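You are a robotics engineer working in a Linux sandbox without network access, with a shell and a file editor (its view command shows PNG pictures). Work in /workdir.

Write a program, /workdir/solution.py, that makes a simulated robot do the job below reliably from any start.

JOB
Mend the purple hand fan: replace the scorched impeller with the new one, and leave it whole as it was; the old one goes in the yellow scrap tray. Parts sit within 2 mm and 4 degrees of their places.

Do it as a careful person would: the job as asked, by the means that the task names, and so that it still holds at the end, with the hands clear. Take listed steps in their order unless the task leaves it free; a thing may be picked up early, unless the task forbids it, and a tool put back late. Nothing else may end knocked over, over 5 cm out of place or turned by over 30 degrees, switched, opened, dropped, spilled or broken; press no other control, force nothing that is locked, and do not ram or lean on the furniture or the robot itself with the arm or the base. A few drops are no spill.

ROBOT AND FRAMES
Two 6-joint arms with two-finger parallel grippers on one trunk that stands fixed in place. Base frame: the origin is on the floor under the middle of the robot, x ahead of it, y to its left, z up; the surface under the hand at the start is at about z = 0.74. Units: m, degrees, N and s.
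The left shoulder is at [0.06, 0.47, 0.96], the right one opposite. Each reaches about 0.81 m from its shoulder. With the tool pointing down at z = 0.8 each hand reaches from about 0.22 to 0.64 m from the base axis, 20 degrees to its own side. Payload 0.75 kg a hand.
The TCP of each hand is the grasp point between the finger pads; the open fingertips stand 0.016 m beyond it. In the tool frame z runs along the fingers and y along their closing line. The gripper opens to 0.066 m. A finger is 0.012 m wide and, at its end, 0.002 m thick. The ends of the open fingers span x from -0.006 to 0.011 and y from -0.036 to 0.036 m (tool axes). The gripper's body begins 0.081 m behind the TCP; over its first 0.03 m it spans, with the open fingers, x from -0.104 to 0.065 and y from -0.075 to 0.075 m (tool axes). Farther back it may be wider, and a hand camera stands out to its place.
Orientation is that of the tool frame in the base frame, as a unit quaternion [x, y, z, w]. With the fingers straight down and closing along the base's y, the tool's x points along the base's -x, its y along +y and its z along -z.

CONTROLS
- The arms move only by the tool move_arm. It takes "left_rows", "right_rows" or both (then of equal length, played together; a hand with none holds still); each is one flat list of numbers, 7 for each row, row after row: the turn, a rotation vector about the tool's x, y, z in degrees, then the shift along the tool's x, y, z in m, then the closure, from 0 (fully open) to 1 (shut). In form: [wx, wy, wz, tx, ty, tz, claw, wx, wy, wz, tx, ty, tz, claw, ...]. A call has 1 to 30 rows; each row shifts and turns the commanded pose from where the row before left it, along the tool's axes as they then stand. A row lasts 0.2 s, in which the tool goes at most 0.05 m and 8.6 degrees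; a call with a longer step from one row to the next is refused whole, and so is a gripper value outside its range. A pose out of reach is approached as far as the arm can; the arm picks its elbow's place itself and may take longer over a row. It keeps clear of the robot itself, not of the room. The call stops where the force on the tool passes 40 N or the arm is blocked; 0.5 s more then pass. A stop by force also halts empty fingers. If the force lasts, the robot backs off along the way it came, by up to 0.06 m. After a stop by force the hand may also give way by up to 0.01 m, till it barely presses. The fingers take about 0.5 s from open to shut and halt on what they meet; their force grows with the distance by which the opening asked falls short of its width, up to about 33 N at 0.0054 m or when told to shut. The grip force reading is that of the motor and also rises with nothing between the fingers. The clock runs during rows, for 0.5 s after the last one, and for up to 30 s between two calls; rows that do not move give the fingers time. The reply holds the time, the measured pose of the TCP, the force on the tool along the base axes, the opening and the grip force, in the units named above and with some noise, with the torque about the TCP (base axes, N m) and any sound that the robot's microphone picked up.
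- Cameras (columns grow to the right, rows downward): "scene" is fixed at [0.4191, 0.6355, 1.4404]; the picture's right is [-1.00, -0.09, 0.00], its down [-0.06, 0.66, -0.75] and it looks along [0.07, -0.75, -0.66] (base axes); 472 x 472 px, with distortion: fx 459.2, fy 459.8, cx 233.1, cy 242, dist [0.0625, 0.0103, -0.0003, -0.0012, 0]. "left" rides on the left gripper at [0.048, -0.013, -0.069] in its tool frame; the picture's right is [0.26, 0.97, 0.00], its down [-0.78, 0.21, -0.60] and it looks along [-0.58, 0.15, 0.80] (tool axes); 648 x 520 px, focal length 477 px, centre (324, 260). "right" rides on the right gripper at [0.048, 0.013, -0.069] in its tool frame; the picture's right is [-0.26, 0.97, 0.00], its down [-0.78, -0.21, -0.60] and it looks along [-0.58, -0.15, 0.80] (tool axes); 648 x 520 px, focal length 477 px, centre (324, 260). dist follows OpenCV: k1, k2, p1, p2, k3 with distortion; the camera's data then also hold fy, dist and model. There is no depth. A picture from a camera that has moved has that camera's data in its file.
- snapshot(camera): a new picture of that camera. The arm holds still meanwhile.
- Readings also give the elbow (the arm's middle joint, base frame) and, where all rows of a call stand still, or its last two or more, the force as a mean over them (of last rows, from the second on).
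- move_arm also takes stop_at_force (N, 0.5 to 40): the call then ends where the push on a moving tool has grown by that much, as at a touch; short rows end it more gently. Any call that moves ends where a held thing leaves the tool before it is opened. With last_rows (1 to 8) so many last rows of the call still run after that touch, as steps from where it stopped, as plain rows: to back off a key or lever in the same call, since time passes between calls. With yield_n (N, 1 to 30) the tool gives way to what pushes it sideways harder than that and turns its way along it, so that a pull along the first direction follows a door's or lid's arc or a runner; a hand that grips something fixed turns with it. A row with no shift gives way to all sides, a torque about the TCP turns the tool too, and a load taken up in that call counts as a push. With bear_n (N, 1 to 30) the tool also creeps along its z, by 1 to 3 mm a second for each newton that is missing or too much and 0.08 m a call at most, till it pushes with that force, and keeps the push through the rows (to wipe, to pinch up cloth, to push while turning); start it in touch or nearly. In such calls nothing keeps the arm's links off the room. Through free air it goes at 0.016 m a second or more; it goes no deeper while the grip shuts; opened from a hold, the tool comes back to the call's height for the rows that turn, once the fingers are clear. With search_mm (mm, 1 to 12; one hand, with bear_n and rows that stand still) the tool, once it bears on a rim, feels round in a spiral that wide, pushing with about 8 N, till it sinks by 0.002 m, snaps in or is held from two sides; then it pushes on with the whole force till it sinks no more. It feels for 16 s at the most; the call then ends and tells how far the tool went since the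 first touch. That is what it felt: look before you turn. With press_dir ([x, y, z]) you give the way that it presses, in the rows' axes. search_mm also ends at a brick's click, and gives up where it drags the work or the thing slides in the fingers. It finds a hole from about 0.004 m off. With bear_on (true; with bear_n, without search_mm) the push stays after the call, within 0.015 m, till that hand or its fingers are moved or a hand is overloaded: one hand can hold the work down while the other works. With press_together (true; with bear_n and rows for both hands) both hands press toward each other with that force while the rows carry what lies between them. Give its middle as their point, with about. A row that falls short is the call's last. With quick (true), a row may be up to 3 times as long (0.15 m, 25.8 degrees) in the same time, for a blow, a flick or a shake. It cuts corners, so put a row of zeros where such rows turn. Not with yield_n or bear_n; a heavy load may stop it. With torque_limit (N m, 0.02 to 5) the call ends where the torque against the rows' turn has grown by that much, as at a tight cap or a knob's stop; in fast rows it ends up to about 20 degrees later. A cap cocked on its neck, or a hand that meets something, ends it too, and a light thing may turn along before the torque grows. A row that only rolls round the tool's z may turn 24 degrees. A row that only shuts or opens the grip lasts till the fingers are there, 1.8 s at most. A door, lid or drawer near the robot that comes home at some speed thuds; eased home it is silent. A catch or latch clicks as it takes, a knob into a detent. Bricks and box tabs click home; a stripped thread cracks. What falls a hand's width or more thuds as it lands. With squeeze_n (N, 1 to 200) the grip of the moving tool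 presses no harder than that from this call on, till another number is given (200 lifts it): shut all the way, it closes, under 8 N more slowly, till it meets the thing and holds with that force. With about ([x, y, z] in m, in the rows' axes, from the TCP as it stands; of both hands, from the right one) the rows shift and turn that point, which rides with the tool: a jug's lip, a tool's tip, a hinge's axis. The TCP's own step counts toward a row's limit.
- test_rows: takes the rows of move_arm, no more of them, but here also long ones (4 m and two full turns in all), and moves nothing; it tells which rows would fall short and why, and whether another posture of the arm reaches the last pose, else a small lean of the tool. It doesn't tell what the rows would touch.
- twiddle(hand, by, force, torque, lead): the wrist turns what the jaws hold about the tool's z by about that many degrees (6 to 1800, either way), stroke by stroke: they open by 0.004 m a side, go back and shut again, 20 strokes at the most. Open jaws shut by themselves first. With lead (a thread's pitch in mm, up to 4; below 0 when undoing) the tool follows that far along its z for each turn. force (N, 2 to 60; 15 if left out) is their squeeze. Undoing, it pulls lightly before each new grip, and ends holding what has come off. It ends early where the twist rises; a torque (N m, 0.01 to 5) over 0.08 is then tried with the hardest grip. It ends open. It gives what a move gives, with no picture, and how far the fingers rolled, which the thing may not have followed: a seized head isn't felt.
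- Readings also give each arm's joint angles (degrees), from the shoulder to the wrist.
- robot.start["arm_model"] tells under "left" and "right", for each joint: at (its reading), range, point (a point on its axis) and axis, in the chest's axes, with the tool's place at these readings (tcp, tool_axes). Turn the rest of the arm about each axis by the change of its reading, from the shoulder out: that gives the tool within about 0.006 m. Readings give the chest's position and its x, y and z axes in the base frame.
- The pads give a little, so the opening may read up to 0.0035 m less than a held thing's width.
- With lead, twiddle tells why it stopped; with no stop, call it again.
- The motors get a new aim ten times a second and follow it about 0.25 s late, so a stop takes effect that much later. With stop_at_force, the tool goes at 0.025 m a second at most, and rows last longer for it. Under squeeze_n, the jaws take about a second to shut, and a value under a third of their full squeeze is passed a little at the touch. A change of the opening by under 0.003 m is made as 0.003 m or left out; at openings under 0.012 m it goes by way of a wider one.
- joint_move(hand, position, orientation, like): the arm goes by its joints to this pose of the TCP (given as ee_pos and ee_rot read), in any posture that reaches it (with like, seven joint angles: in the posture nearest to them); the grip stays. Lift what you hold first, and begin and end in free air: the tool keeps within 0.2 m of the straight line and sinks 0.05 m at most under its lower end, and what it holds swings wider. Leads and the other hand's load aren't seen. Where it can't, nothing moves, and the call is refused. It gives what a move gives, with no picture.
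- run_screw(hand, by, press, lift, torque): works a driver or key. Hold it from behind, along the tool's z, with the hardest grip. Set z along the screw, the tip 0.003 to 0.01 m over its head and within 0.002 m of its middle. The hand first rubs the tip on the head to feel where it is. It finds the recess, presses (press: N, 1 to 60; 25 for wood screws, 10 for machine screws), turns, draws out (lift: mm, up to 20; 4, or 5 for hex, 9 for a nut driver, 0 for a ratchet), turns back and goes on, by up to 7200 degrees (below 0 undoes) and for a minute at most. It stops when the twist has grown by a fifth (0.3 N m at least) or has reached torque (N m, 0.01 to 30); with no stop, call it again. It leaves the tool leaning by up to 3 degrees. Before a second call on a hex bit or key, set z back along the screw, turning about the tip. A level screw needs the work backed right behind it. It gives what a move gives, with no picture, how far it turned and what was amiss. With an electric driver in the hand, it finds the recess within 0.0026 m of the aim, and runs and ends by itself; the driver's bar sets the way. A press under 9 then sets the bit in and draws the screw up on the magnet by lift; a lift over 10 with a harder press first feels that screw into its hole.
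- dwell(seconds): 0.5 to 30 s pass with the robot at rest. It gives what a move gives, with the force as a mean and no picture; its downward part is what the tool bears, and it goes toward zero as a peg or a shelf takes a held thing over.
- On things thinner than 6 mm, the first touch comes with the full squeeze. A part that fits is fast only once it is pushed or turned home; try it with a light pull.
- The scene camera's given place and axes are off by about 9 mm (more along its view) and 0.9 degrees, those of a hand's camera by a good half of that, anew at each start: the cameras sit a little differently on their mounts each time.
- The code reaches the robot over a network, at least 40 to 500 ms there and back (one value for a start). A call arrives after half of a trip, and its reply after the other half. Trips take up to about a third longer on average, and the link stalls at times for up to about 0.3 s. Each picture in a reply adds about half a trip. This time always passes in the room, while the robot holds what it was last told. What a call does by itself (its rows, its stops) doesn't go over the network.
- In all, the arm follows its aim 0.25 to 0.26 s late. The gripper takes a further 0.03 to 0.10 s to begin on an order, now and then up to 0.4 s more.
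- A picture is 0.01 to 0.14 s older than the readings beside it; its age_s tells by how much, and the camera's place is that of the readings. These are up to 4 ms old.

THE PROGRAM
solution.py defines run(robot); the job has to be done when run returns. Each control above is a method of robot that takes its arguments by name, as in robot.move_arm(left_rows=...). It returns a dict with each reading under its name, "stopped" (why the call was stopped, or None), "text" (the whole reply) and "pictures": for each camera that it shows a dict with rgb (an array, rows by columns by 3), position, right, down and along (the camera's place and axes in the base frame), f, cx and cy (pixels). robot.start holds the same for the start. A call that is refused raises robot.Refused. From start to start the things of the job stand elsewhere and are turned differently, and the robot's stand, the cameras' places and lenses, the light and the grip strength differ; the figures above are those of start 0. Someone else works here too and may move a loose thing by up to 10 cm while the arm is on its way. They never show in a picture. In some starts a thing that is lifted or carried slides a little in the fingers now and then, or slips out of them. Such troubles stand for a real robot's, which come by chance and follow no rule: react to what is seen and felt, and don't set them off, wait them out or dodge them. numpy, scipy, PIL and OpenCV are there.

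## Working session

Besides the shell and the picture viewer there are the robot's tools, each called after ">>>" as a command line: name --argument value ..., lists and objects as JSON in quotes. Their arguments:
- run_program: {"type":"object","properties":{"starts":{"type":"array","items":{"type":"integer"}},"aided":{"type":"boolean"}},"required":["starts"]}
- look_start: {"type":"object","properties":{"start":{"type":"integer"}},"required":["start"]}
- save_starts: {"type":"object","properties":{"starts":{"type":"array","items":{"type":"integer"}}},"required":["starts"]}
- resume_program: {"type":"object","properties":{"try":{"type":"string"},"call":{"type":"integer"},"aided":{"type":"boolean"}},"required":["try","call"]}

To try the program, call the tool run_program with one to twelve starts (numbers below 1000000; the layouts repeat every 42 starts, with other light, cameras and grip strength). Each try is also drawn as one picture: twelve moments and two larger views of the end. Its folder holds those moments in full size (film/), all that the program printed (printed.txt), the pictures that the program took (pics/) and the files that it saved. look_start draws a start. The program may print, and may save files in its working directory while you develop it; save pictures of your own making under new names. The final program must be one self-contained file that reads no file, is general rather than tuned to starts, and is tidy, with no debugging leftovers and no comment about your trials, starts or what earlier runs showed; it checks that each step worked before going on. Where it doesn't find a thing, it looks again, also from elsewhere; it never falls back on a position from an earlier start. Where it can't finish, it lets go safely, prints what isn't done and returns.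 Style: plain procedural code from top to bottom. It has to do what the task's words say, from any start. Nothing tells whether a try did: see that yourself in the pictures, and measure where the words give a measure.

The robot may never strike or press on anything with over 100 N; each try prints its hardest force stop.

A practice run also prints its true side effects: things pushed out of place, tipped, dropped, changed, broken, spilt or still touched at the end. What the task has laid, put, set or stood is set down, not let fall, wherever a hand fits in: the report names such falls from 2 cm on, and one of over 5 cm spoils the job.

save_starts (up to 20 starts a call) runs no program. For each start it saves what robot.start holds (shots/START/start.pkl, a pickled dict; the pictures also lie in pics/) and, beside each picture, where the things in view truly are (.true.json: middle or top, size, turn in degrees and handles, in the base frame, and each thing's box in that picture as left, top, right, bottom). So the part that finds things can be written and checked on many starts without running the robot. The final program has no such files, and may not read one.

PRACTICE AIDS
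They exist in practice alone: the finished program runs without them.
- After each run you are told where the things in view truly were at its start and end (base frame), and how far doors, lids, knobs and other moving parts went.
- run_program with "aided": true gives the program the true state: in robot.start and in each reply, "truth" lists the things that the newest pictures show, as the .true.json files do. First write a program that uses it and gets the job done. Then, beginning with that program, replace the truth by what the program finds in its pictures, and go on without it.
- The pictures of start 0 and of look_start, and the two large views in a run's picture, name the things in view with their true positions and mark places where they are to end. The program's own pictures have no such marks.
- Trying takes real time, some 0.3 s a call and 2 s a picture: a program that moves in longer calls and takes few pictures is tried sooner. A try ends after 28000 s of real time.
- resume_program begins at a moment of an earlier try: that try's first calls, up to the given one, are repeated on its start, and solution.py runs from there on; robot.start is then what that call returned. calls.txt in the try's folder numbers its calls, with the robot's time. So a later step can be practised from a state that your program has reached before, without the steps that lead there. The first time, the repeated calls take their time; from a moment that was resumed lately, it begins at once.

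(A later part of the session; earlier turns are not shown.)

>>> resume_program --try "013_start2" --call 142 --aided true

```text
start 2: the program ran to its end; ended at 303 s after 84 calls; force stops 0; side effects: none; picture: runs/014_start2/film.png
truly, at the start (base frame, m): air duct middle [0.405, 0.095, 0.792], turned -90.0 degrees; new impeller middle [0.25, 0.003, 0.747], turned -24.0 degrees; rear cup middle [0.405, 0.095, 0.796], turned -90.0 degrees; scorched impeller middle [0.405, 0.095, 0.791], turned -90.0 degrees; yellow scrap tray top [0.52, -0.055, 0.744], turned -90.0 degrees; rejected hand fan middle [0.405, 0.038, 0.768], turned -90.0 degrees; yellow scrap tray middle [0.52, -0.055, 0.752], turned -90.0 degrees; guide pillar middle [0.51, -0.377, 0.766], turned -90.0 degrees
truly, at the end (base frame, m): air duct middle [0.513, 0.102, 0.753], turned -84.0 degrees; new impeller middle [0.405, 0.094, 0.791], turned 64.0 degrees; scorched impeller middle [0.474, 0.18, 0.747], turned -79.0 degrees; yellow scrap tray top [0.52, -0.055, 0.744], turned -90.0 degrees; rejected hand fan middle [0.405, 0.037, 0.768], turned -90.0 degrees; yellow scrap tray middle [0.52, -0.055, 0.752], turned -90.0 degrees; hand fan leaflet middle [0.774, 0.044, 0.873], turned -71.0 degrees
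```

```bash
cd /workdir && sed -n '/OFF/,$p' runs/014_start2/notes.txt | cut -c1-175 | sed 's/  */ /g' | grep -v sight_held
```

```text
OFF [1.5, 0]
> l c163 t218 tip [401. 90.8 69.6] F [-0.4 0.4 -2.9] w32.5 
> l c164 t220 tip [403.9 90.8 57.1] F [-0.3 -0.8 2.5] w32.5 
at [2. 0.3 9.3]
> l c165 t222 tip [402.8 92. 49.3] F [-3. 4.8 1.4] w32.5 
h 3 at [1. 1.3 1.6]
> l c166 t223 tip [403.3 91.2 48.8] F [-5.5 6.8 6.7] w32.5 
h -1 at [1.4 0.5 1. ]
# s6 c167 new(406 95 44 y155 t1)
OFF [0, -2]
> l c168 t225 tip [402.6 90.5 70.1] F [ 0.2 -0.7 -3.5] w32.5 
> l c169 t227 tip [402.4 89. 57.5] F [-3. 4.2 1.6] w32.5 
at [ 0.4 -1.7 9.7]
> l c170 t229 tip [402.5 87.1 53.9] F [-3.7 2.4 5.5] w32.5 
h 3 at [ 0.5 -3.5 6.1]
> l c171 t231 tip [403.9 85.4 53.8] F [-2.3 1.8 12.5] w32.5 
h -1 at [ 1.9 -5. 6. ]
# s7 c172 new(407 89 49 y155 t1)
OFF [-2.5, 0]
> l c173 t233 tip [401.8 91.9 68.3] F [ 4.2 -4.2 -3.5] w32.5 
> l c174 t235 tip [400.9 92.6 56.6] F [ 1.7 -0.9 2.7] w32.5 
> l c175 t236 tip [398.4 92.4 56.3] F [-3.8 5.3 1.5] w32.5 
> l c176 t237 tip [398.3 91.1 56.7] F [-0.9 2.1 -1.2] w32.5 
> l c177 t238 tip [399.4 88.2 57.9] F [ 2.8 -3.2 -1.1] w32.5 
> l c178 t239 tip [400.5 90.2 57.3] F [ 3.4 -5.5 -2.4] w32.5 
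> l c179 t240 tip [399.1 92.3 57.3] F [-0.1 -0.2 -3.5] w32.5 
at [-2.8 1.6 9.6]
> l c180 t242 tip [400.7 90.5 53.3] F [-4. 5.3 5.2] w32.5 
h 3 at [-1.2 -0.1 5.5]
> l c181 t243 tip [402.7 90.6 49.2] F [-1.1 1.8 8.3] w32.5 
h -1 at [0.7 0.1 1.4]
# s8 c182 new(405 94 44 y154 t1)
OFF [0, 3]
> l c183 t246 tip [401.7 89.7 69. ] F [-0.3 0.3 -4.6] w32.5 
> l c184 t247 tip [402.7 94.5 56. ] F [ 0.2 -0.6 1.4] w32.5 
> l c185 t248 tip [402.1 95.3 55.4] F [ 4.4 -4.1 -2.7] w32.5 
> l c186 t250 tip [403.4 93.9 57.9] F [ 4.9 -4.2 -3.1] w32.5 
> l c187 t250 tip [403.1 93.6 58.2] F [ 3.5 -2.2 -2.2] w32.5 
> l c188 t252 tip [401.7 94.1 57.6] F [ 1.3 -0.6 -1.5] w32.5 
at [-0.2 3.5 9.9]
> l c189 t253 tip [402.7 93.5 53.9] F [-1.9 5.1 7.7] w32.5 
h 3 at [0.8 2.9 6.1]
> l c190 t255 tip [402.7 91.6 48.7] F [-0.3 1.7 8.9] w32.5 
h -1 at [0.7 1. 0.9]
# s9 c191 new(405 95 44 y154 t2)
OFF [3.5, 0]
> l c192 t258 tip [403.4 90.9 69.5] F [ 1.1 -1.1 -3.2] w32.5 
> l c193 t259 tip [404.4 90.9 56.4] F [-4. 3.1 2.3] w32.5 
> l c194 t260 tip [406.4 90.3 58.4] F [-3. 2.8 -0.6] w32.5 
> l c195 t261 tip [407.4 90. 58.4] F [ 1.2 -1.1 -0.1] w32.5 
> l c196 t262 tip [406.5 91.5 57.4] F [ 3.7 -3. -1.5] w32.5 
> l c197 t263 tip [404.7 91.1 56.9] F [ 3.6 -4.4 -3.3] w32.5 
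> l c198 t264 tip [405.6 91.1 57.3] F [ 4.1 -2.7 -2.4] w32.5 
at [3.7 0.5 9.5]
> l c199 t266 tip [406.3 89.4 54.1] F [-1. 1.9 8.5] w32.5 
h 3 at [ 4.3 -1.1 6.3]
> l c200 t268 tip [406.7 89. 54. ] F [-3.6 3.5 14.4] w32.5 
h -1 at [ 4.7 -1.5 6.2]
# s10 c201 new(409 93 49 y154 t2)
OFF [-3, -3]
> l c202 t270 tip [402.6 92.2 68.9] F [ 5.4 -5.2 -3.8] w32.5 
> l c203 t272 tip [397. 89.7 55.6] F [-2.5 4.2 1.1] w32.5 
> l c204 t273 tip [398.7 87.3 57.6] F [-3. 3.7 0.6] w32.5 
at [-3.1 -3.3 9.9]
> l c205 t275 tip [400.8 86. 53.8] F [-0.3 -0.1 9.9] w32.5 
h 3 at [-1.2 -4.6 6. ]
> l c206 t277 tip [401.1 85.8 53.7] F [-0.8 2.8 13.6] w32.5 
h -1 at [-1. -4.7 5.9]
# s11 c207 new(404 89 49 y154 t3)
OFF [0, 0]
> l c208 t279 tip [401.5 90.7 68.7] F [ 0.5 -0.3 -4. ] w32.5 
> l c209 t280 tip [403.4 91.5 57.7] F [0.2 0.4 2. ] w32.5 
> l c210 t282 tip [402.8 91.1 56.6] F [ 2.2 -1.7 -0.1] w32.5 
> l c211 t283 tip [400.1 93. 55.7] F [-1.5 1.6 -1.9] w32.5 
> l c212 t284 tip [401. 90.1 57.5] F [ 0.5 -1.1 -4.1] w32.5 
> l c213 t285 tip [402.8 89.1 58.4] F [ 3.9 -4.2 -2.6] w32.5 
> l c214 t286 tip [402.6 90.1 57.9] F [ 4.6 -4.9 -3.2] w32.5 
at [ 0.6 -0.4 10.1]
> l c215 t288 tip [402.2 91.5 51.7] F [0.4 0.5 2.9] w32.5 
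h 3 at [0.2 0.8 3.9]
> l c216 t289 tip [402.4 90.7 49.2] F [-3. 3.4 6.1] w32.5 
h -1 at [0.5 0.1 1.4]
# s12 c217 new(405 94 44 y154 t2) fan(405 37 6 y0 t0)
> l c218 t291 tip [402.5 90.6 49. ] F [-1.7 1.3 9.2] w32.3 
at [ 0.6 -0. 1.2 -0. 0. 0.1] [ -5.4 2.4 -10.7 1. 1.2 -0.1]
> l c219 t292 tip [402.5 90.6 48.8] F [ 0.4 1.1 12.7] w32.3 
at [ 0.6 -0. 1. -0.1 0.1 -0.1] [ -7.7 5. -14.9 1.8 1.7 0.1]
> l c220 t294 tip [402.4 90.4 47.9] F [-1.9 2.9 13.9] w32.3 
at [ 0.5 -0.2 0.2 0.1 0.1 -0.1] [-10. 8. -18.5 2.2 2.3 0.3]
> l c221 t295 tip [402.2 90.8 47.6] F [ 1.6 -0.6 15.8] w32.5 ['heard: snap']
at [ 0.4 0.1 -0.1 0.1 0.3 -0. ] [-12.4 10.4 -22.5 2.8 2.7 0.2]
# s13 c222 new(405 95 43 y154 t2) fan(405 38 6 y0 t0)
> l c223 t298 tip [402.4 90.7 47.7] F [-3.4 3.2 11.5] w32.5 
* let_go left 0.035
 > l c224 t300 tip [403.2 90.2 45.8] F [-1.2 0.9 1.4] w50.5 
 > l c225 t302 tip [403.3 91.2 82.4] F [ 0.8 0.4 -4.1] w50.5 
# s14 c226 new(405 94 44 y154 t0) fan(405 37 6 y0 t0)
= sight_fan True bias [-3.5 -4.8 -2.4 3. -2.4 -5. ] body [-0.2 -0.6 0.1] off [-0.1 0.1 0.2 -0.3 -0.3 -0.6] [100 88 94] [12, 58, 72]
```

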